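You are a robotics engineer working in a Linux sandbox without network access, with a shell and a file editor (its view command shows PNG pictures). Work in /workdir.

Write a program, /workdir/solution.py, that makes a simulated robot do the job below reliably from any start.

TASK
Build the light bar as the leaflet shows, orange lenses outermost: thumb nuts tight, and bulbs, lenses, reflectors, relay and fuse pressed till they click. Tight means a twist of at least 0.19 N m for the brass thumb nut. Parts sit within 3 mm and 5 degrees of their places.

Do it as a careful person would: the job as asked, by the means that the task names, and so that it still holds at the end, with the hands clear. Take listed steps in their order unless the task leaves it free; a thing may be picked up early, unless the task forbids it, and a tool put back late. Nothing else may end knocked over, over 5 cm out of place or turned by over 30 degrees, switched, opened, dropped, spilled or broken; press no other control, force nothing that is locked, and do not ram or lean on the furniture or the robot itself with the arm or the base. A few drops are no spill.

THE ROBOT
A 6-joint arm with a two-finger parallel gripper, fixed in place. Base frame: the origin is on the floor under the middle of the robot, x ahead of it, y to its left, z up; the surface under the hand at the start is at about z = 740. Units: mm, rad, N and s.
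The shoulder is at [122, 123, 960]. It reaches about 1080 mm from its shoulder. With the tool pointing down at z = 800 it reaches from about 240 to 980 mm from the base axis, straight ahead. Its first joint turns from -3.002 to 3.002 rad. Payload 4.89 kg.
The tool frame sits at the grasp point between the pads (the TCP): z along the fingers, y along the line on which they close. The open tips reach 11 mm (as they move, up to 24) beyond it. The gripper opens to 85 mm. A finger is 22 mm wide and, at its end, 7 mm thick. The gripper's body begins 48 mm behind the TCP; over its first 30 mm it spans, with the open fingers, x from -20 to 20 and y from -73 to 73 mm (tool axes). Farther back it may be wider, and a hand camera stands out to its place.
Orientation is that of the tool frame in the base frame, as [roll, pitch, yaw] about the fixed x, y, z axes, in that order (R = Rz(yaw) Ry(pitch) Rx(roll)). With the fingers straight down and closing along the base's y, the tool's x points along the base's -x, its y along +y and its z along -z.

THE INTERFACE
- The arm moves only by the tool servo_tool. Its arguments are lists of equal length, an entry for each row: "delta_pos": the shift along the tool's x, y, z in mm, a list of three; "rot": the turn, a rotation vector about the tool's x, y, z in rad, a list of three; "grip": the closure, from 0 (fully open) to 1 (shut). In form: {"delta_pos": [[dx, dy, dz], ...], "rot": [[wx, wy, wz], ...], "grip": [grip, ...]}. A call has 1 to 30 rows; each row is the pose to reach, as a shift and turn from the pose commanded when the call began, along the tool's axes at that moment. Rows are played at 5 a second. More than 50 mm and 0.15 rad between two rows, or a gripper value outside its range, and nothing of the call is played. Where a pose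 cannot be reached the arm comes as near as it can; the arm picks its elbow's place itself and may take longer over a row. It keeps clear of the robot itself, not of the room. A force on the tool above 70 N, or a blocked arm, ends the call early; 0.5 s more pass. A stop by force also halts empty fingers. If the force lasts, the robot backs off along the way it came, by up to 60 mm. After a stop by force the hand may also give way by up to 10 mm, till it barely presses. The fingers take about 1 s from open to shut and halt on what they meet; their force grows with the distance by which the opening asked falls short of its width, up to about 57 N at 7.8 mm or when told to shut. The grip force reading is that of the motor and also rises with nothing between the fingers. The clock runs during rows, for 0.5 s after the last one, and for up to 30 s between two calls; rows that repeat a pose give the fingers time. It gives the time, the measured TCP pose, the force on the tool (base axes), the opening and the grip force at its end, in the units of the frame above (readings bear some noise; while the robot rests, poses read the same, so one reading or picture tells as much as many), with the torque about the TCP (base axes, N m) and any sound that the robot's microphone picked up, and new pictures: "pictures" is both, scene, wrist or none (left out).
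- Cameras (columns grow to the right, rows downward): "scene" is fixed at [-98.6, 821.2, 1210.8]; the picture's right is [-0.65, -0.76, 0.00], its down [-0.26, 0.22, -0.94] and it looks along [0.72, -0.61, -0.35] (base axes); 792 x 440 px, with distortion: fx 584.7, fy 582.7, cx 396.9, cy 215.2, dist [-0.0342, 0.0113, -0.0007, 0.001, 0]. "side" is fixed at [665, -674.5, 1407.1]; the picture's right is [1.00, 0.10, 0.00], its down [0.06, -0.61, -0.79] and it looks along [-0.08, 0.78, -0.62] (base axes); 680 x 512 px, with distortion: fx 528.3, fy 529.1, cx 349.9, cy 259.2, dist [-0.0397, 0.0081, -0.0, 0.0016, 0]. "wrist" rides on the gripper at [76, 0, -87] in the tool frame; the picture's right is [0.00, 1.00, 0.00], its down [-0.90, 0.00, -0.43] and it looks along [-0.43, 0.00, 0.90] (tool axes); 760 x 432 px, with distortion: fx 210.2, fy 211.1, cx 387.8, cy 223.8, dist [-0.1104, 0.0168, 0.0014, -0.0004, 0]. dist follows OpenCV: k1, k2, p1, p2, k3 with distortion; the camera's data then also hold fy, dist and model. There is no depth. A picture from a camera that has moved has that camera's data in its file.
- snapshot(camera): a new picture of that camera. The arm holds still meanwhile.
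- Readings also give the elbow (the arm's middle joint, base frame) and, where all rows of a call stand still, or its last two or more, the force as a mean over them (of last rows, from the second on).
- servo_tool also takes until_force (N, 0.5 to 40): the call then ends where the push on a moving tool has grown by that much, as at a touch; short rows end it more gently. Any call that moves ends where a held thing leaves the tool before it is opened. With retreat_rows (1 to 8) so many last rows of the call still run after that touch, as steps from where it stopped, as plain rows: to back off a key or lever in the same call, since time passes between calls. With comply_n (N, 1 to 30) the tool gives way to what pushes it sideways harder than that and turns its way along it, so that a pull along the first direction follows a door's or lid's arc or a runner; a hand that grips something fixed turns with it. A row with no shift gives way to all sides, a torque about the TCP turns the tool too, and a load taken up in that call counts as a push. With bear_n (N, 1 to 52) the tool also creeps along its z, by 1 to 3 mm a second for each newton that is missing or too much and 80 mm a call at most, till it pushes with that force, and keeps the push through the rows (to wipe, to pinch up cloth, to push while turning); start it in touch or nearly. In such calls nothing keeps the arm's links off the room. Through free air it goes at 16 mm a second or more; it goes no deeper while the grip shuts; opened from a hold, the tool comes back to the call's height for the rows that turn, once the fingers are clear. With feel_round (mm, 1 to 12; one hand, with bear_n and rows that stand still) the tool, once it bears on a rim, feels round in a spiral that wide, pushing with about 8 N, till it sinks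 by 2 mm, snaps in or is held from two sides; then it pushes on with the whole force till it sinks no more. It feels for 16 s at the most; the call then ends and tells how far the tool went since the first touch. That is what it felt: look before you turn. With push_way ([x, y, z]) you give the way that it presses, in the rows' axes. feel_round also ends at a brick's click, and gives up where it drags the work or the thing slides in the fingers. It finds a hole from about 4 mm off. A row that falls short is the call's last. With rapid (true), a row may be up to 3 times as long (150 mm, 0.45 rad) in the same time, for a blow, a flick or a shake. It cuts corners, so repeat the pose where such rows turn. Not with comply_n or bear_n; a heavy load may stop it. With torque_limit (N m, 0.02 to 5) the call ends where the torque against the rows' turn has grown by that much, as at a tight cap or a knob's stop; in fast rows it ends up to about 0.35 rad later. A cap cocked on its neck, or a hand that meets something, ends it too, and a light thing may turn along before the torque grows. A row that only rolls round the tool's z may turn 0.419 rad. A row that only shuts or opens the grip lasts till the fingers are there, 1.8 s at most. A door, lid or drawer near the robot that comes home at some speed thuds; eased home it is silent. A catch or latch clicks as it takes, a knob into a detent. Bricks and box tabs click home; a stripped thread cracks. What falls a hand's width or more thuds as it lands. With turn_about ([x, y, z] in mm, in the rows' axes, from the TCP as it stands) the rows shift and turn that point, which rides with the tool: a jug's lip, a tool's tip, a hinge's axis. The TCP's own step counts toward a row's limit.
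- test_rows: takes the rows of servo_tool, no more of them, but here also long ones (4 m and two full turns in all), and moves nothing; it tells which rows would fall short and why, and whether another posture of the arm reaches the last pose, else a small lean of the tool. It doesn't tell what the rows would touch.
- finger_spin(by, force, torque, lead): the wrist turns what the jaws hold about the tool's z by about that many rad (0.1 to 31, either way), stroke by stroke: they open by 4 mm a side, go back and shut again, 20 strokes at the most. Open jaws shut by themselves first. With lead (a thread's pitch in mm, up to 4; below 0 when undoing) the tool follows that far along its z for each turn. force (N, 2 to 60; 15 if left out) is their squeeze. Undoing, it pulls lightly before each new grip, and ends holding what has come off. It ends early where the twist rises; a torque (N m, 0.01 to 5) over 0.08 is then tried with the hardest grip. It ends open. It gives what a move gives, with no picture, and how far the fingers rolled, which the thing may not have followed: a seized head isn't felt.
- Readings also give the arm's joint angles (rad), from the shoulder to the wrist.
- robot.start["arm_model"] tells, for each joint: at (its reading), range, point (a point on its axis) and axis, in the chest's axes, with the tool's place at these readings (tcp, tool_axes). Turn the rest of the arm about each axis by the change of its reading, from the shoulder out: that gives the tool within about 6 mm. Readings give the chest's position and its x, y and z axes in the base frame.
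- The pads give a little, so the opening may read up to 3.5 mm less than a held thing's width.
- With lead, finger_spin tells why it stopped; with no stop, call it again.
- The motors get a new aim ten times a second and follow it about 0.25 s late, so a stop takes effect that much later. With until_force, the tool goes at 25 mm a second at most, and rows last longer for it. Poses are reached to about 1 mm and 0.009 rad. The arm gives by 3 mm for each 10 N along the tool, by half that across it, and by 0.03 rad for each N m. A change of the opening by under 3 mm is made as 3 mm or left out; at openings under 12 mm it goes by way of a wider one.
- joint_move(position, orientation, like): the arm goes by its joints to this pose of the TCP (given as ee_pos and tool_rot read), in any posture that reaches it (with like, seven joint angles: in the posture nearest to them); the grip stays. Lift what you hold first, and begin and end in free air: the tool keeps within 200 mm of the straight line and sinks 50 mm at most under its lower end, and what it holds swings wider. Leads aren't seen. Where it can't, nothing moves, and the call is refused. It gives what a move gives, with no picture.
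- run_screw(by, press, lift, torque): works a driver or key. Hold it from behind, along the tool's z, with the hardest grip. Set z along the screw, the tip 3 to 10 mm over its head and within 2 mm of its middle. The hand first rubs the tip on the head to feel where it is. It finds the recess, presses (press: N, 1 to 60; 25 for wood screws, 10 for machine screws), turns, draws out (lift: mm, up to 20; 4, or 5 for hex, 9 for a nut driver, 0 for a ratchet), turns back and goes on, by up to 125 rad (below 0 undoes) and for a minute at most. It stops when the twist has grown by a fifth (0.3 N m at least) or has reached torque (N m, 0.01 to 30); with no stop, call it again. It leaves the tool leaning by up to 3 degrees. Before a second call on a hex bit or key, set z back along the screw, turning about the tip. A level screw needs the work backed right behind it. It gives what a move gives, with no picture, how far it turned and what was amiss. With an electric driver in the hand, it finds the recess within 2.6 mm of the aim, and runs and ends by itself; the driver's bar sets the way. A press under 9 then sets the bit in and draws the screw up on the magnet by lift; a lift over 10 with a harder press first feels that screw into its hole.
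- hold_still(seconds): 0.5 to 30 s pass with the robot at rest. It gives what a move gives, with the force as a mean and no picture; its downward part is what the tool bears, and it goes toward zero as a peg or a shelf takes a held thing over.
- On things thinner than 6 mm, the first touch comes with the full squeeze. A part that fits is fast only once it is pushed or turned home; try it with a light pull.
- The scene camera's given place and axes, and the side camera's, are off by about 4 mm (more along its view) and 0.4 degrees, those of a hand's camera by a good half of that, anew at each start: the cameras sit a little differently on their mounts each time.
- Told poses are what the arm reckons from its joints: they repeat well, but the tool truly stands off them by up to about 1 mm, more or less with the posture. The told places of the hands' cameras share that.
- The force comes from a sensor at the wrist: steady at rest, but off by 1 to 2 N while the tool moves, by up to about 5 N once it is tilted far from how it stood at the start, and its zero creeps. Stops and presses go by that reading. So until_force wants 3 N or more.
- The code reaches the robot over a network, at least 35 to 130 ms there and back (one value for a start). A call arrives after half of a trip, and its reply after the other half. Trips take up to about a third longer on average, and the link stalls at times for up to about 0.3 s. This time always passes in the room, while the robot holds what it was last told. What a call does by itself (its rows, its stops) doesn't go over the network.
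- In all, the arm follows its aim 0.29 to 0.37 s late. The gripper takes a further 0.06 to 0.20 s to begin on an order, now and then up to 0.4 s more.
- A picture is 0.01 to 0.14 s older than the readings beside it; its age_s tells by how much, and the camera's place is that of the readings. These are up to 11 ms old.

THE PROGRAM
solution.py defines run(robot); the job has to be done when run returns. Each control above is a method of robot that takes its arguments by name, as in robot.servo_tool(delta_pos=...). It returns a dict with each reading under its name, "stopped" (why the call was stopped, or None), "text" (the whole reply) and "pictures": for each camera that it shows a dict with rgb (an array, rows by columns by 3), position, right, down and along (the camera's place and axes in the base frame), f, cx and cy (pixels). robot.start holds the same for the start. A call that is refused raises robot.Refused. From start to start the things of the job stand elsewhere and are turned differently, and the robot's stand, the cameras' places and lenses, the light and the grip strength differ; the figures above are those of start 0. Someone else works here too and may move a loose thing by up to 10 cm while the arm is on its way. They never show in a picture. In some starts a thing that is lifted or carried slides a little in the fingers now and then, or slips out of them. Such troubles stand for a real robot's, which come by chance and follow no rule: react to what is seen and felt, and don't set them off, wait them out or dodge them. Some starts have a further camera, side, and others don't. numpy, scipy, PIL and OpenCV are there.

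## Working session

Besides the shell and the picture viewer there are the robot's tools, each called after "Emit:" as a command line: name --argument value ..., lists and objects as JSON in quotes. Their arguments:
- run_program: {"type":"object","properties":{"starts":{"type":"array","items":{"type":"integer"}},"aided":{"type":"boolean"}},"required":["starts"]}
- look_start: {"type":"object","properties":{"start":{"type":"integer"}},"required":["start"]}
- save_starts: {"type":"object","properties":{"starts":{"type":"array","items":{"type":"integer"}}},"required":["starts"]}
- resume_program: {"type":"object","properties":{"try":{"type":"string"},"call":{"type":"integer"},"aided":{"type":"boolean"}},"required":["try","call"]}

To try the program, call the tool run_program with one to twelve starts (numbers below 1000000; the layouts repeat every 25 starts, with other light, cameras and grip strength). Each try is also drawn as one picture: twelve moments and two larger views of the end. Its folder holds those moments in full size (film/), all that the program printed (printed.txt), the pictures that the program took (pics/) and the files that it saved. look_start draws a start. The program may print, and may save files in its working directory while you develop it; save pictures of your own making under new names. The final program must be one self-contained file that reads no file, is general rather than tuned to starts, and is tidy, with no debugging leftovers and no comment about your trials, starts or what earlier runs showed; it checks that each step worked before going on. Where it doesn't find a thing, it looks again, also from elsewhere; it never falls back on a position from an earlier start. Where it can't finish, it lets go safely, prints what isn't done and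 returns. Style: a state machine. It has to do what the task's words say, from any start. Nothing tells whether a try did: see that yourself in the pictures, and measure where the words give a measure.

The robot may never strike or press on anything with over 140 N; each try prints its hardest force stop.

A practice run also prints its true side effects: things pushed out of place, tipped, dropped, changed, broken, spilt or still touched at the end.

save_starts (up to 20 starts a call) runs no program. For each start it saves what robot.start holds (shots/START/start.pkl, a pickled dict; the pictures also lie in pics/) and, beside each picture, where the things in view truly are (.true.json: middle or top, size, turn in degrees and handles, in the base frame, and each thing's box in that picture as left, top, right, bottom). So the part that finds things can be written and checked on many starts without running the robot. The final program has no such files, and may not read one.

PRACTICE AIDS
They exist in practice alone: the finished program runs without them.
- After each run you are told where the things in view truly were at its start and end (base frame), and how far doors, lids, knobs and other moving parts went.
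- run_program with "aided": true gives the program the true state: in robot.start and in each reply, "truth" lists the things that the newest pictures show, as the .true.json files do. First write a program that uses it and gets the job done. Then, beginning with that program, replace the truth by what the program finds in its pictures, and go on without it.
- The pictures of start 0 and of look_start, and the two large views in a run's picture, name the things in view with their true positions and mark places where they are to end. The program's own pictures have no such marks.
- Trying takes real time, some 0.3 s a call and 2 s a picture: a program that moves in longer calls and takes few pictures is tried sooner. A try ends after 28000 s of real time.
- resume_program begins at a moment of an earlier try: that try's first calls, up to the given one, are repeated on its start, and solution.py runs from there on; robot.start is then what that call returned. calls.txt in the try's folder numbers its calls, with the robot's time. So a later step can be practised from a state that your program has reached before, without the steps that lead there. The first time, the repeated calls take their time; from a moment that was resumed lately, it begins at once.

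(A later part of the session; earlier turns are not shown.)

Emit:
run_program --starts '[198,199,226,227,229,233,235,236,239,242,244,247]'

```text
start 198: the program ran to its end; ended at 1221 s after 537 calls; force stops 0; side effects: none; picture: runs/058_start198/film.png
truly, at the start (base frame, mm): white light bar middle [704.0, 305.0, 760.0], turned -92.0 degrees; black gasket middle [825.0, 665.0, 759.0], turned -90.0 degrees; grey lamp back middle [740.0, 665.0, 756.0], turned -90.0 degrees; black gasket middle [825.0, -35.0, 759.0], turned -90.0 degrees; grey lamp back middle [740.0, -35.0, 757.0], turned -90.0 degrees; brass thumb nut middle [593.0, 739.0, 758.0], turned -90.0 degrees; led bulb middle [551.0, 708.0, 763.0], turned -90.0 degrees; brass thumb nut middle [593.0, 677.0, 758.0], turned -90.0 degrees; led bulb middle [508.0, 795.0, 747.0], turned -52.0 degrees; orange lens middle [659.0, 738.0, 763.0], turned -90.0 degrees; red lens middle [659.0, 665.0, 763.0], turned -90.0 degrees; round reflector middle [659.0, 592.0, 754.0], turned -90.0 degrees; blue relay middle [552.0, 587.0, 763.0], turned 110.0 degrees; brass thumb nut middle [554.0, 44.0, 758.0], turned -7.0 degrees; led bulb middle [590.0, 51.0, 756.0], turned 166.0 degrees; brass thumb nut middle [806.0, -144.0, 750.0], turned 81.0 degrees
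truly, at the end (base frame, mm): white light bar middle [705.0, 303.0, 760.0], turned -92.0 degrees; black gasket middle [737.0, 442.0, 756.0], turned -92.0 degrees; grey lamp back middle [736.0, 443.0, 765.0], turned -93.0 degrees; black gasket middle [725.0, 163.0, 756.0], turned 88.0 degrees; grey lamp back middle [725.0, 163.0, 765.0], turned 88.0 degrees; brass thumb nut middle [728.0, 225.0, 777.0], turned -138.0 degrees; led bulb middle [737.0, 468.0, 776.0], turned -120.0 degrees; brass thumb nut middle [738.0, 504.0, 777.0], turned -110.0 degrees; led bulb middle [726.0, 189.0, 776.0], turned -97.0 degrees; orange lens middle [737.0, 468.0, 783.0], turned -92.0 degrees; red lens middle [735.0, 416.0, 783.0], turned -92.0 degrees; round reflector middle [674.0, 445.0, 759.0], turned -116.0 degrees; blue relay middle [735.0, 302.0, 775.0], turned -92.0 degrees; brass thumb nut middle [734.0, 380.0, 777.0], turned -2.0 degrees; led bulb middle [735.0, 416.0, 776.0], turned -168.0 degrees; brass thumb nut middle [723.0, 101.0, 777.0], turned 133.0 degrees
The light bar is built.

start 199: the program ran to its end; ended at 1338 s after 579 calls; force stops 0; side effects: none; picture: runs/058_start199/film.png
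truly, at the start (base frame, mm): white light bar middle [684.0, 220.0, 760.0], turned -96.0 degrees; black gasket middle [775.0, 565.0, 759.0], turned -90.0 degrees; grey lamp back middle [690.0, 565.0, 756.0], turned -90.0 degrees; black gasket middle [775.0, -135.0, 759.0], turned -90.0 degrees; grey lamp back middle [690.0, -135.0, 757.0], turned -90.0 degrees; brass thumb nut middle [488.0, 467.0, 758.0], turned 117.0 degrees; led bulb middle [557.0, 609.0, 756.0], turned -169.0 degrees; brass thumb nut middle [543.0, 577.0, 758.0], turned -90.0 degrees; led bulb middle [494.0, 638.0, 756.0], turned -33.0 degrees; orange lens middle [609.0, 638.0, 763.0], turned -90.0 degrees; red lens middle [609.0, 565.0, 763.0], turned -90.0 degrees; round reflector middle [609.0, 492.0, 754.0], turned -90.0 degrees; blue relay middle [487.0, 571.0, 763.0], turned -164.0 degrees; brass thumb nut middle [525.0, -92.0, 758.0], turned -139.0 degrees; led bulb middle [536.0, -154.0, 756.0], turned 50.0 degrees; brass thumb nut middle [490.0, -191.0, 758.0], turned -106.0 degrees
truly, at the end (base frame, mm): white light bar middle [683.0, 220.0, 760.0], turned -96.0 degrees; black gasket middle [724.0, 356.0, 756.0], turned -96.0 degrees; grey lamp back middle [725.0, 356.0, 765.0], turned -96.0 degrees; black gasket middle [694.0, 78.0, 756.0], turned 84.0 degrees; grey lamp back middle [694.0, 78.0, 765.0], turned 84.0 degrees; brass thumb nut middle [718.0, 295.0, 777.0], turned 81.0 degrees; led bulb middle [727.0, 382.0, 776.0], turned -52.0 degrees; brass thumb nut middle [731.0, 418.0, 777.0], turned -110.0 degrees; led bulb middle [722.0, 330.0, 776.0], turned 159.0 degrees; orange lens middle [727.0, 382.0, 783.0], turned -96.0 degrees; red lens middle [722.0, 330.0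, 783.0], turned -96.0 degrees; round reflector middle [663.0, 363.0, 759.0], turned -119.0 degrees; blue relay middle [713.0, 217.0, 775.0], turned 84.0 degrees; brass thumb nut middle [687.0, 16.0, 777.0], turned -153.0 degrees; led bulb middle [697.0, 104.0, 776.0], turned 159.0 degrees; brass thumb nut middle [701.0, 140.0, 777.0], turned -83.0 degrees
The light bar is built.

start 226: the program ran to its end; ended at 1596 s after 693 calls; force stops 0; side effects: none; picture: runs/058_start226/film.png
truly, at the start (base frame, mm): white light bar middle [830.0, 211.0, 760.0], turned -90.0 degrees; black gasket middle [927.0, 580.0, 759.0], turned -86.0 degrees; grey lamp back middle [842.0, 574.0, 756.0], turned -86.0 degrees; black gasket middle [925.0, -135.0, 759.0], turned -90.0 degrees; grey lamp back middle [837.0, -185.0, 757.0], turned -94.0 degrees; brass thumb nut middle [705.0, 609.0, 758.0], turned -2.0 degrees; led bulb middle [643.0, 509.0, 756.0], turned 57.0 degrees; brass thumb nut middle [701.0, 549.0, 758.0], turned 121.0 degrees; led bulb middle [658.0, 564.0, 756.0], turned -11.0 degrees; orange lens middle [762.0, 659.0, 763.0], turned -135.0 degrees; red lens middle [762.0, 569.0, 763.0], turned -86.0 degrees; round reflector middle [766.0, 496.0, 754.0], turned -86.0 degrees; blue relay middle [650.0, 458.0, 763.0], turned -96.0 degrees; brass thumb nut middle [588.0, -42.0, 749.0], turned -94.0 degrees; led bulb middle [670.0, -100.0, 756.0], turned 148.0 degrees; brass thumb nut middle [614.0, -250.0, 752.0], turned -2.0 degrees
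truly, at the end (base frame, mm): white light bar middle [827.0, 209.0, 760.0], turned -90.0 degrees; black gasket middle [854.0, 348.0, 756.0], turned -90.0 degrees; grey lamp back middle [854.0, 349.0, 765.0], turned -90.0 degrees; black gasket middle [853.0, 69.0, 756.0], turned -90.0 degrees; grey lamp back middle [853.0, 69.0, 765.0], turned -90.0 degrees; brass thumb nut middle [854.0, 287.0, 777.0], turned -30.0 degrees; led bulb middle [854.0, 375.0, 776.0], turned -167.0 degrees; brass thumb nut middle [854.0, 411.0, 777.0], turned 95.0 degrees; led bulb middle [854.0, 323.0, 776.0], turned 143.0 degrees; orange lens middle [854.0, 375.0, 783.0], turned -90.0 degrees; red lens middle [854.0, 323.0, 782.0], turned -89.0 degrees; round reflector middle [792.0, 349.0, 759.0], turned -101.0 degrees; blue relay middle [857.0, 209.0, 775.0], turned -90.0 degrees; brass thumb nut middle [852.0, 7.0, 777.0], turned 1.0 degrees; led bulb middle [853.0, 43.0, 776.0], turned 106.0 degrees; brass thumb nut middle [853.0, 131.0, 777.0], turned -45.0 degrees
right inner bulb: the fingers missed the part
The light bar is built.

start 227: the program ran to its end; ended at 1457 s after 643 calls; force stops 0; side effects: none; picture: runs/058_start227/film.png
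truly, at the start (base frame, mm): white light bar middle [664.0, 277.0, 760.0], turned -88.0 degrees; black gasket middle [775.0, 615.0, 759.0], turned -90.0 degrees; grey lamp back middle [690.0, 615.0, 756.0], turned -90.0 degrees; black gasket middle [775.0, -85.0, 759.0], turned -90.0 degrees; grey lamp back middle [690.0, -85.0, 757.0], turned -90.0 degrees; brass thumb nut middle [519.0, 698.0, 758.0], turned 162.0 degrees; led bulb middle [525.0, 651.0, 756.0], turned 118.0 degrees; brass thumb nut middle [535.0, 609.0, 758.0], turned 1.0 degrees; led bulb middle [557.0, 708.0, 756.0], turned 108.0 degrees; orange lens middle [609.0, 688.0, 763.0], turned -90.0 degrees; red lens middle [609.0, 615.0, 763.0], turned -90.0 degrees; round reflector middle [609.0, 542.0, 754.0], turned -90.0 degrees; blue relay middle [456.0, 513.0, 754.0], turned -165.0 degrees; brass thumb nut middle [471.0, -165.0, 750.0], turned 179.0 degrees; led bulb middle [556.0, -152.0, 756.0], turned -6.0 degrees; brass thumb nut middle [447.0, -86.0, 749.0], turned 25.0 degrees
truly, at the end (base frame, mm): white light bar middle [663.0, 276.0, 760.0], turned -88.0 degrees; black gasket middle [683.0, 418.0, 756.0], turned -88.0 degrees; grey lamp back middle [684.0, 417.0, 765.0], turned -88.0 degrees; black gasket middle [694.0, 137.0, 756.0], turned -88.0 degrees; grey lamp back middle [694.0, 137.0, 765.0], turned -88.0 degrees; brass thumb nut middle [686.0, 355.0, 777.0], turned 116.0 degrees; led bulb middle [682.0, 443.0, 776.0], turned -163.0 degrees; brass thumb nut middle [681.0, 479.0, 777.0], turned -26.0 degrees; led bulb middle [684.0, 391.0, 776.0], turned 108.0 degrees; orange lens middle [682.0, 443.0, 783.0], turned -87.0 degrees; red lens middle [684.0, 391.0,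 783.0], turned -88.0 degrees; round reflector middle [621.0, 415.0, 759.0], turned -110.0 degrees; blue relay middle [693.0, 278.0, 775.0], turned 92.0 degrees; brass thumb nut middle [692.0, 199.0, 777.0], turned -148.0 degrees; led bulb middle [693.0, 163.0, 776.0], turned -104.0 degrees; brass thumb nut middle [697.0, 76.0, 777.0], turned -148.0 degrees
The light bar is built.

start 229: the program ran to its end; ended at 1308 s after 584 calls; force stops 0; side effects: none; picture: runs/058_start229/film.png
truly, at the start (base frame, mm): white light bar middle [815.0, 210.0, 760.0], turned -87.0 degrees; black gasket middle [929.0, 585.0, 759.0], turned -86.0 degrees; grey lamp back middle [848.0, 543.0, 756.0], turned 87.0 degrees; black gasket middle [925.0, -135.0, 759.0], turned -90.0 degrees; grey lamp back middle [840.0, -135.0, 757.0], turned -90.0 degrees; brass thumb nut middle [663.0, 646.0, 758.0], turned -139.0 degrees; led bulb middle [614.0, 617.0, 747.0], turned 52.0 degrees; brass thumb nut middle [697.0, 579.0, 758.0], turned -86.0 degrees; led bulb middle [611.0, 537.0, 747.0], turned -177.0 degrees; orange lens middle [748.0, 640.0, 763.0], turned 37.0 degrees; red lens middle [764.0, 572.0, 763.0], turned -86.0 degrees; round reflector middle [769.0, 499.0, 754.0], turned -86.0 degrees; blue relay middle [660.0, 471.0, 763.0], turned -93.0 degrees; brass thumb nut middle [878.0, -244.0, 750.0], turned 17.0 degrees; led bulb middle [748.0, -211.0, 756.0], turned -107.0 degrees; brass thumb nut middle [696.0, -173.0, 758.0], turned 71.0 degrees
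truly, at the end (base frame, mm): white light bar middle [811.0, 209.0, 760.0], turned -86.0 degrees; black gasket middle [826.0, 350.0, 756.0], turned -86.0 degrees; grey lamp back middle [827.0, 350.0, 765.0], turned 94.0 degrees; black gasket middle [847.0, 71.0, 756.0], turned -86.0 degrees; grey lamp back middle [847.0, 71.0, 765.0], turned -86.0 degrees; brass thumb nut middle [831.0, 288.0, 777.0], turned 178.0 degrees; led bulb middle [828.0, 324.0, 776.0], turned 4.0 degrees; brass thumb nut middle [822.0, 412.0, 777.0], turned -167.0 degrees; led bulb middle [825.0, 376.0, 776.0], turned 49.0 degrees; orange lens middle [825.0, 376.0, 783.0], turned 94.0 degrees; red lens middle [828.0, 324.0, 783.0], turned -86.0 degrees; round reflector middle [765.0, 346.0, 759.0], turned -94.0 degrees; blue relay middle [841.0, 211.0, 775.0], turned -86.0 degrees; brass thumb nut middle [843.0, 133.0, 777.0], turned 65.0 degrees; led bulb middle [845.0, 97.0, 776.0], turned -70.0 degrees; brass thumb nut middle [852.0, 9.0, 777.0], turned 141.0 degrees
left outer thumb nut: the fingers missed the part
The light bar is built.

start 233: the program ran to its end; ended at 1304 s after 566 calls; force stops 0; side effects: none; picture: runs/058_start233/film.png
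truly, at the start (base frame, mm): white light bar middle [564.0, 457.0, 760.0], turned -46.0 degrees; black gasket middle [396.0, 771.0, 759.0], turned -45.0 degrees; grey lamp back middle [336.0, 711.0, 757.0], turned -45.0 degrees; black gasket middle [891.0, 276.0, 759.0], turned -45.0 degrees; grey lamp back middle [831.0, 216.0, 757.0], turned -45.0 degrees; brass thumb nut middle [267.0, 447.0, 749.0], turned -34.0 degrees; led bulb middle [189.0, 581.0, 756.0], turned -97.0 degrees; brass thumb nut middle [223.0, 615.0, 758.0], turned -45.0 degrees; led bulb middle [233.0, 552.0, 756.0], turned -61.0 degrees; orange lens middle [166.0, 664.0, 763.0], turned -38.0 degrees; red lens middle [279.0, 653.0, 763.0], turned -45.0 degrees; round reflector middle [320.0, 602.0, 754.0], turned -63.0 degrees; blue relay middle [209.0, 726.0, 763.0], turned 151.0 degrees; brass thumb nut middle [670.0, 173.0, 758.0], turned -86.0 degrees; led bulb middle [655.0, 39.0, 747.0], turned -120.0 degrees; brass thumb nut middle [718.0, 120.0, 758.0], turned -45.0 degrees
truly, at the end (base frame, mm): white light bar middle [564.0, 456.0, 760.0], turned -46.0 degrees; black gasket middle [485.0, 574.0, 756.0], turned 135.0 degrees; grey lamp back middle [485.0, 575.0, 765.0], turned 134.0 degrees; black gasket middle [681.0, 374.0, 756.0], turned -45.0 degrees; grey lamp back middle [680.0, 374.0, 765.0], turned -46.0 degrees; brass thumb nut middle [528.0, 530.0, 777.0], turned -55.0 degrees; led bulb middle [503.0, 556.0, 776.0], turned 120.0 degrees; brass thumb nut middle [441.0, 619.0, 777.0], turned -70.0 degrees; led bulb middle [466.0, 593.0, 776.0], turned -31.0 degrees; orange lens middle [466.0, 593.0, 782.0], turned -45.0 degrees; red lens middle [503.0, 556.0,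 783.0], turned 134.0 degrees; round reflector middle [440.0, 531.0, 759.0], turned -76.0 degrees; blue relay middle [585.0, 477.0, 775.0], turned -46.0 degrees; brass thumb nut middle [724.0, 330.0, 777.0], turned -81.0 degrees; led bulb middle [662.0, 393.0, 776.0], turned -49.0 degrees; brass thumb nut middle [637.0, 419.0, 777.0], turned -24.0 degrees
The light bar is built.

start 235: the program ran to its end; ended at 1309 s after 572 calls; force stops 0; side effects: none; picture: runs/058_start235/film.png
truly, at the start (base frame, mm): white light bar middle [775.0, 315.0, 760.0], turned -90.0 degrees; black gasket middle [867.0, 674.0, 759.0], turned -90.0 degrees; grey lamp back middle [782.0, 674.0, 756.0], turned -90.0 degrees; black gasket middle [875.0, -35.0, 759.0], turned -90.0 degrees; grey lamp back middle [790.0, -35.0, 757.0], turned -90.0 degrees; brass thumb nut middle [623.0, 767.0, 758.0], turned 16.0 degrees; led bulb middle [579.0, 684.0, 756.0], turned -15.0 degrees; brass thumb nut middle [635.0, 687.0, 758.0], turned -90.0 degrees; led bulb middle [575.0, 602.0, 756.0], turned -74.0 degrees; orange lens middle [702.0, 748.0, 763.0], turned -90.0 degrees; red lens middle [701.0, 675.0, 763.0], turned -90.0 degrees; round reflector middle [701.0, 602.0, 754.0], turned -90.0 degrees; blue relay middle [627.0, 607.0, 768.0], turned -90.0 degrees; brass thumb nut middle [571.0, -15.0, 750.0], turned 90.0 degrees; led bulb middle [602.0, 40.0, 756.0], turned 76.0 degrees; brass thumb nut middle [643.0, -23.0, 758.0], turned -90.0 degrees
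truly, at the end (base frame, mm): white light bar middle [775.0, 315.0, 760.0], turned -90.0 degrees; black gasket middle [801.0, 454.0, 756.0], turned -90.0 degrees; grey lamp back middle [801.0, 455.0, 765.0], turned -90.0 degrees; black gasket middle [801.0, 175.0, 756.0], turned 90.0 degrees; grey lamp back middle [801.0, 175.0, 765.0], turned 90.0 degrees; brass thumb nut middle [801.0, 393.0, 777.0], turned -33.0 degrees; led bulb middle [801.0, 429.0, 776.0], turned -137.0 degrees; brass thumb nut middle [801.0, 517.0, 777.0], turned -110.0 degrees; led bulb middle [801.0, 481.0, 776.0], turned -88.0 degrees; orange lens middle [801.0, 481.0, 783.0], turned -90.0 degrees; red lens middle [801.0, 429.0, 783.0], turned -90.0 degrees; round reflector middle [739.0, 455.0, 759.0], turned -106.0 degrees; blue relay middle [805.0, 315.0, 775.0], turned -90.0 degrees; brass thumb nut middle [801.0, 237.0, 777.0], turned 106.0 degrees; led bulb middle [801.0, 149.0, 776.0], turned 105.0 degrees; brass thumb nut middle [801.0, 113.0, 777.0], turned -90.0 degrees
The light bar is built.

start 236: the program ran to its end; ended at 1345 s after 568 calls; force stops 0; side effects: none; picture: runs/058_start236/film.png
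truly, at the start (base frame, mm): white light bar middle [755.0, 270.0, 760.0], turned -96.0 degrees; black gasket middle [825.0, 615.0, 759.0], turned -90.0 degrees; grey lamp back middle [740.0, 615.0, 756.0], turned -90.0 degrees; black gasket middle [823.0, -82.0, 759.0], turned -89.0 degrees; grey lamp back middle [738.0, -83.0, 756.0], turned -89.0 degrees; brass thumb nut middle [566.0, 686.0, 758.0], turned -151.0 degrees; led bulb middle [510.0, 716.0, 747.0], turned -158.0 degrees; brass thumb nut middle [593.0, 627.0, 758.0], turned -90.0 degrees; led bulb middle [551.0, 596.0, 763.0], turned -90.0 degrees; orange lens middle [659.0, 688.0, 763.0], turned -90.0 degrees; red lens middle [659.0, 615.0, 763.0], turned -90.0 degrees; round reflector middle [659.0, 542.0, 754.0], turned -90.0 degrees; blue relay middle [536.0, 542.0, 763.0], turned -173.0 degrees; brass thumb nut middle [540.0, -80.0, 758.0], turned -45.0 degrees; led bulb middle [539.0, -11.0, 756.0], turned 14.0 degrees; brass thumb nut middle [535.0, -173.0, 758.0], turned 163.0 degrees
truly, at the end (base frame, mm): white light bar middle [754.0, 270.0, 760.0], turned -96.0 degrees; black gasket middle [796.0, 406.0, 756.0], turned -96.0 degrees; grey lamp back middle [795.0, 406.0, 765.0], turned -96.0 degrees; black gasket middle [765.0, 128.0, 756.0], turned 84.0 degrees; grey lamp back middle [765.0, 128.0, 765.0], turned 84.0 degrees; brass thumb nut middle [789.0, 345.0, 777.0], turned 166.0 degrees; led bulb middle [793.0, 380.0, 776.0], turned -96.0 degrees; brass thumb nut middle [803.0, 468.0, 777.0], turned -116.0 degrees; led bulb middle [799.0, 432.0, 776.0], turned -101.0 degrees; orange lens middle [799.0, 432.0, 783.0], turned -96.0 degrees; red lens middle [793.0, 380.0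, 783.0], turned -96.0 degrees; round reflector middle [734.0, 413.0, 759.0], turned -115.0 degrees; blue relay middle [784.0, 266.0, 775.0], turned -96.0 degrees; brass thumb nut middle [758.0, 66.0, 777.0], turned -17.0 degrees; led bulb middle [768.0, 154.0, 776.0], turned -111.0 degrees; brass thumb nut middle [772.0, 190.0, 777.0], turned -163.0 degrees
The light bar is built.

start 239: the program ran to its end; ended at 1551 s after 639 calls; force stops 0; side effects: none; picture: runs/058_start239/film.png
truly, at the start (base frame, mm): white light bar middle [788.0, 222.0, 760.0], turned -87.0 degrees; black gasket middle [875.0, 565.0, 759.0], turned -90.0 degrees; grey lamp back middle [790.0, 565.0, 757.0], turned -90.0 degrees; black gasket middle [875.0, -135.0, 759.0], turned -90.0 degrees; grey lamp back middle [790.0, -135.0, 757.0], turned -90.0 degrees; brass thumb nut middle [600.0, 688.0, 752.0], turned 179.0 degrees; led bulb middle [618.0, 618.0, 756.0], turned -170.0 degrees; brass thumb nut middle [645.0, 559.0, 758.0], turned 43.0 degrees; led bulb middle [789.0, 679.0, 747.0], turned 97.0 degrees; orange lens middle [709.0, 638.0, 763.0], turned -90.0 degrees; red lens middle [709.0, 565.0, 763.0], turned -90.0 degrees; round reflector middle [709.0, 492.0, 754.0], turned -90.0 degrees; blue relay middle [641.0, 434.0, 754.0], turned -116.0 degrees; brass thumb nut middle [650.0, -82.0, 758.0], turned -163.0 degrees; led bulb middle [569.0, -130.0, 747.0], turned -161.0 degrees; brass thumb nut middle [591.0, 1.0, 749.0], turned 90.0 degrees
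truly, at the end (base frame, mm): white light bar middle [788.0, 222.0, 760.0], turned -87.0 degrees; black gasket middle [808.0, 363.0, 756.0], turned -87.0 degrees; grey lamp back middle [807.0, 363.0, 765.0], turned -87.0 degrees; black gasket middle [820.0, 83.0, 756.0], turned -87.0 degrees; grey lamp back middle [820.0, 84.0, 765.0], turned -87.0 degrees; brass thumb nut middle [817.0, 145.0, 777.0], turned 173.0 degrees; led bulb middle [809.0, 337.0, 776.0], turned 160.0 degrees; brass thumb nut middle [805.0, 425.0, 777.0], turned 24.0 degrees; led bulb middle [806.0, 389.0, 776.0], turned 108.0 degrees; orange lens middle [806.0, 389.0, 783.0], turned -87.0 degrees; red lens middle [809.0, 337.0, 783.0], turned -87.0 degrees; round reflector middle [746.0, 360.0, 759.0], turned -99.0 degrees; blue relay middle [818.0, 223.0, 775.0], turned 93.0 degrees; brass thumb nut middle [823.0, 22.0, 777.0], turned -156.0 degrees; led bulb middle [821.0, 58.0, 776.0], turned -148.0 degrees; brass thumb nut middle [810.0, 301.0, 777.0], turned -94.0 degrees
The light bar is built.

start 242: the program ran to its end; ended at 1407 s after 598 calls; force stops 0; side effects: none; picture: runs/058_start242/film.png
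truly, at the start (base frame, mm): white light bar middle [717.0, 205.0, 760.0], turned -93.0 degrees; black gasket middle [825.0, 565.0, 759.0], turned -90.0 degrees; grey lamp back middle [740.0, 565.0, 756.0], turned -90.0 degrees; black gasket middle [825.0, -135.0, 759.0], turned -90.0 degrees; grey lamp back middle [740.0, -135.0, 756.0], turned -90.0 degrees; brass thumb nut middle [587.0, 619.0, 758.0], turned -156.0 degrees; led bulb middle [545.0, 582.0, 756.0], turned 90.0 degrees; brass thumb nut middle [593.0, 577.0, 758.0], turned -90.0 degrees; led bulb middle [517.0, 530.0, 747.0], turned 175.0 degrees; orange lens middle [659.0, 638.0, 763.0], turned -90.0 degrees; red lens middle [659.0, 565.0, 763.0], turned -90.0 degrees; round reflector middle [659.0, 492.0, 754.0], turned -90.0 degrees; blue relay middle [591.0, 467.0, 763.0], turned -87.0 degrees; brass thumb nut middle [598.0, -78.0, 758.0], turned -139.0 degrees; led bulb middle [607.0, -223.0, 756.0], turned 44.0 degrees; brass thumb nut middle [642.0, -77.0, 758.0], turned -3.0 degrees
truly, at the end (base frame, mm): white light bar middle [714.0, 201.0, 760.0], turned -93.0 degrees; black gasket middle [746.0, 340.0, 756.0], turned -92.0 degrees; grey lamp back middle [747.0, 340.0, 765.0], turned -93.0 degrees; black gasket middle [734.0, 60.0, 756.0], turned -92.0 degrees; grey lamp back middle [734.0, 60.0, 765.0], turned -92.0 degrees; brass thumb nut middle [737.0, 122.0, 777.0], turned 153.0 degrees; led bulb middle [745.0, 314.0, 776.0], turned 73.0 degrees; brass thumb nut middle [749.0, 402.0, 777.0], turned -124.0 degrees; led bulb middle [747.0, 366.0, 776.0], turned -168.0 degrees; orange lens middle [747.0, 366.0, 783.0], turned -93.0 degrees; red lens middle [745.0, 314.0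, 783.0], turned -92.0 degrees; round reflector middle [684.0, 343.0, 759.0], turned -111.0 degrees; blue relay middle [744.0, 200.0, 775.0], turned -93.0 degrees; brass thumb nut middle [731.0, -2.0, 777.0], turned -138.0 degrees; led bulb middle [735.0, 86.0, 776.0], turned 133.0 degrees; brass thumb nut middle [744.0, 278.0, 777.0], turned 9.0 degrees
left gasket: the part isn't in its place
The light bar is built.

start 244: the program ran to its end; ended at 1497 s after 667 calls; force stops 1, the hardest at 70 N; side effects: none; picture: runs/058_start244/film.png
truly, at the start (base frame, mm): white light bar middle [650.0, 205.0, 760.0], turned -90.0 degrees; black gasket middle [776.0, 559.0, 759.0], turned -91.0 degrees; grey lamp back middle [691.0, 560.0, 756.0], turned -91.0 degrees; black gasket middle [775.0, -135.0, 759.0], turned -90.0 degrees; grey lamp back middle [690.0, -135.0, 757.0], turned -90.0 degrees; brass thumb nut middle [548.0, 661.0, 758.0], turned 176.0 degrees; led bulb middle [487.0, 525.0, 756.0], turned 19.0 degrees; brass thumb nut middle [555.0, 549.0, 758.0], turned 55.0 degrees; led bulb middle [473.0, 644.0, 750.0], turned 152.0 degrees; orange lens middle [601.0, 648.0, 763.0], turned -79.0 degrees; red lens middle [610.0, 561.0, 763.0], turned -91.0 degrees; round reflector middle [582.0, 487.0, 754.0], turned 151.0 degrees; blue relay middle [482.0, 476.0, 763.0], turned -167.0 degrees; brass thumb nut middle [544.0, -110.0, 758.0], turned -139.0 degrees; led bulb middle [463.0, -72.0, 747.0], turned 179.0 degrees; brass thumb nut middle [553.0, -258.0, 749.0], turned -54.0 degrees
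truly, at the end (base frame, mm): white light bar middle [650.0, 205.0, 760.0], turned -90.0 degrees; black gasket middle [676.0, 346.0, 756.0], turned -90.0 degrees; grey lamp back middle [675.0, 345.0, 765.0], turned -90.0 degrees; black gasket middle [676.0, 66.0, 756.0], turned -90.0 degrees; grey lamp back middle [676.0, 65.0, 765.0], turned -90.0 degrees; brass thumb nut middle [675.0, 283.0, 777.0], turned 162.0 degrees; led bulb middle [675.0, 371.0, 776.0], turned 153.0 degrees; brass thumb nut middle [675.0, 407.0, 777.0], turned 49.0 degrees; led bulb middle [675.0, 319.0, 776.0], turned 134.0 degrees; orange lens middle [675.0, 371.0, 783.0], turned -90.0 degrees; red lens middle [675.0, 319.0, 783.0], turned -90.0 degrees; round reflector middle [613.0, 345.0, 759.0], turned 132.0 degrees; blue relay middle [680.0, 205.0, 775.0], turned -90.0 degrees; brass thumb nut middle [676.0, 3.0, 777.0], turned -128.0 degrees; led bulb middle [676.0, 39.0, 776.0], turned -14.0 degrees; brass thumb nut middle [676.0, 127.0, 777.0], turned 15.0 degrees
left lamp back: the part has slipped out
left outer bulb: the part has slid too far in the fingers
right outer bulb: the fingers met something on their way down
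The light bar is built.

start 247: the program ran to its end; ended at 1447 s after 606 calls; force stops 0; side effects: none; picture: runs/058_start247/film.png
truly, at the start (base frame, mm): white light bar middle [648.0, 277.0, 760.0], turned 91.0 degrees; black gasket middle [775.0, 615.0, 759.0], turned -90.0 degrees; grey lamp back middle [690.0, 615.0, 756.0], turned -90.0 degrees; black gasket middle [775.0, -85.0, 759.0], turned -90.0 degrees; grey lamp back middle [690.0, -85.0, 756.0], turned -90.0 degrees; brass thumb nut middle [690.0, 724.0, 750.0], turned 0.0 degrees; led bulb middle [787.0, 731.0, 747.0], turned 101.0 degrees; brass thumb nut middle [543.0, 627.0, 758.0], turned -90.0 degrees; led bulb middle [465.0, 601.0, 747.0], turned -137.0 degrees; orange lens middle [609.0, 688.0, 763.0], turned -90.0 degrees; red lens middle [593.0, 605.0, 763.0], turned -96.0 degrees; round reflector middle [609.0, 542.0, 754.0], turned -90.0 degrees; blue relay middle [480.0, 520.0, 763.0], turned -143.0 degrees; brass thumb nut middle [553.0, -72.0, 758.0], turned 68.0 degrees; led bulb middle [495.0, -132.0, 756.0], turned -160.0 degrees; brass thumb nut middle [496.0, -17.0, 758.0], turned 115.0 degrees
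truly, at the end (base frame, mm): white light bar middle [647.0, 277.0, 760.0], turned 91.0 degrees; black gasket middle [619.0, 417.0, 756.0], turned -89.0 degrees; grey lamp back middle [619.0, 417.0, 765.0], turned -89.0 degrees; black gasket middle [624.0, 137.0, 756.0], turned -89.0 degrees; grey lamp back middle [624.0, 137.0, 765.0], turned -89.0 degrees; brass thumb nut middle [620.0, 355.0, 777.0], turned -62.0 degrees; led bulb middle [619.0, 391.0, 776.0], turned -104.0 degrees; brass thumb nut middle [618.0, 479.0, 777.0], turned -89.0 degrees; led bulb middle [619.0, 443.0, 776.0], turned -43.0 degrees; orange lens middle [619.0, 443.0, 783.0], turned -89.0 degrees; red lens middle [619.0, 391.0, 783.0], turned -89.0 degrees; round reflector middle [681.0, 418.0, 759.0], turned -112.0 degrees; blue relay middle [617.0, 277.0, 775.0], turned 91.0 degrees; brass thumb nut middle [623.0, 199.0, 777.0], turned 87.0 degrees; led bulb middle [624.0, 163.0, 776.0], turned -92.0 degrees; brass thumb nut middle [625.0, 75.0, 777.0], turned 168.0 degrees
The light bar is built.
```

```bash
cd /workdir; cat t58.py; OMP_NUM_THREADS=1 python t58.py 058; cmp solution.py v/sol_058.py && echo same; python lint.py; grep -n "open(\|pickle\|import os\|truth\|start [0-9]" solution.py | head
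```

```text
from dev import *
import sys
ims=[]
for d in sorted(glob.glob(f'runs/{sys.argv[1]}_start*')):
    r=Plain(d.split('/')[-1]); k=max(r.files); im=cv2.imread(r.files[k])[:300][::-1,::-1].copy(); im=cv2.resize(im,None,fx=.68,fy=.68,interpolation=cv2.INTER_AREA)
    cv2.putText(im,d[-3:],(5,20),0,.7,(0,0,255),2); ims.append(im)
mont(ims,3,'v/o.png')
same
unknown attrs set()
unused [] [] long lines 0
```

View /workdir/v/o.png

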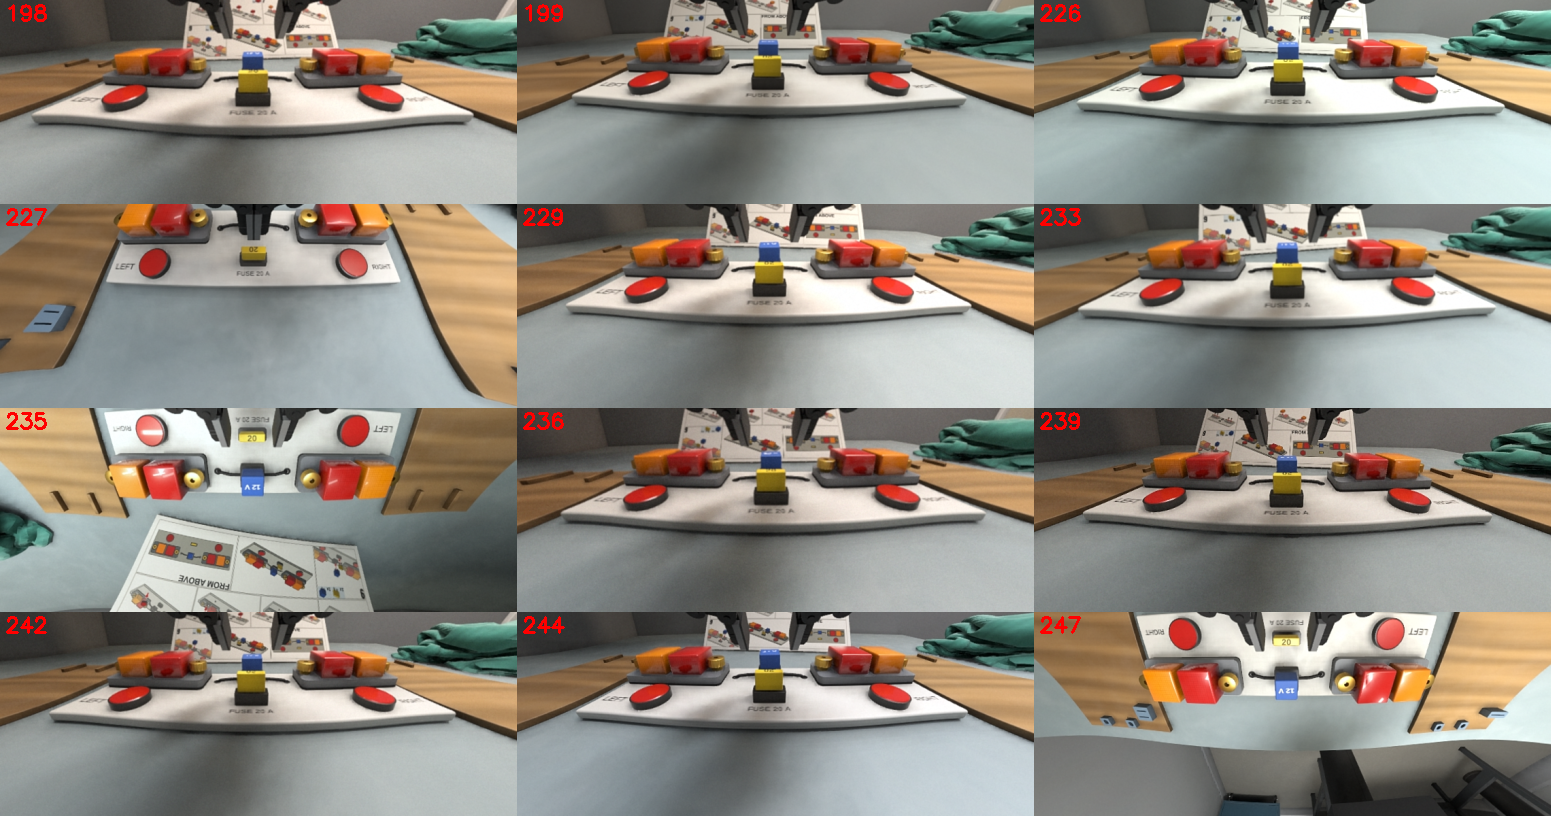

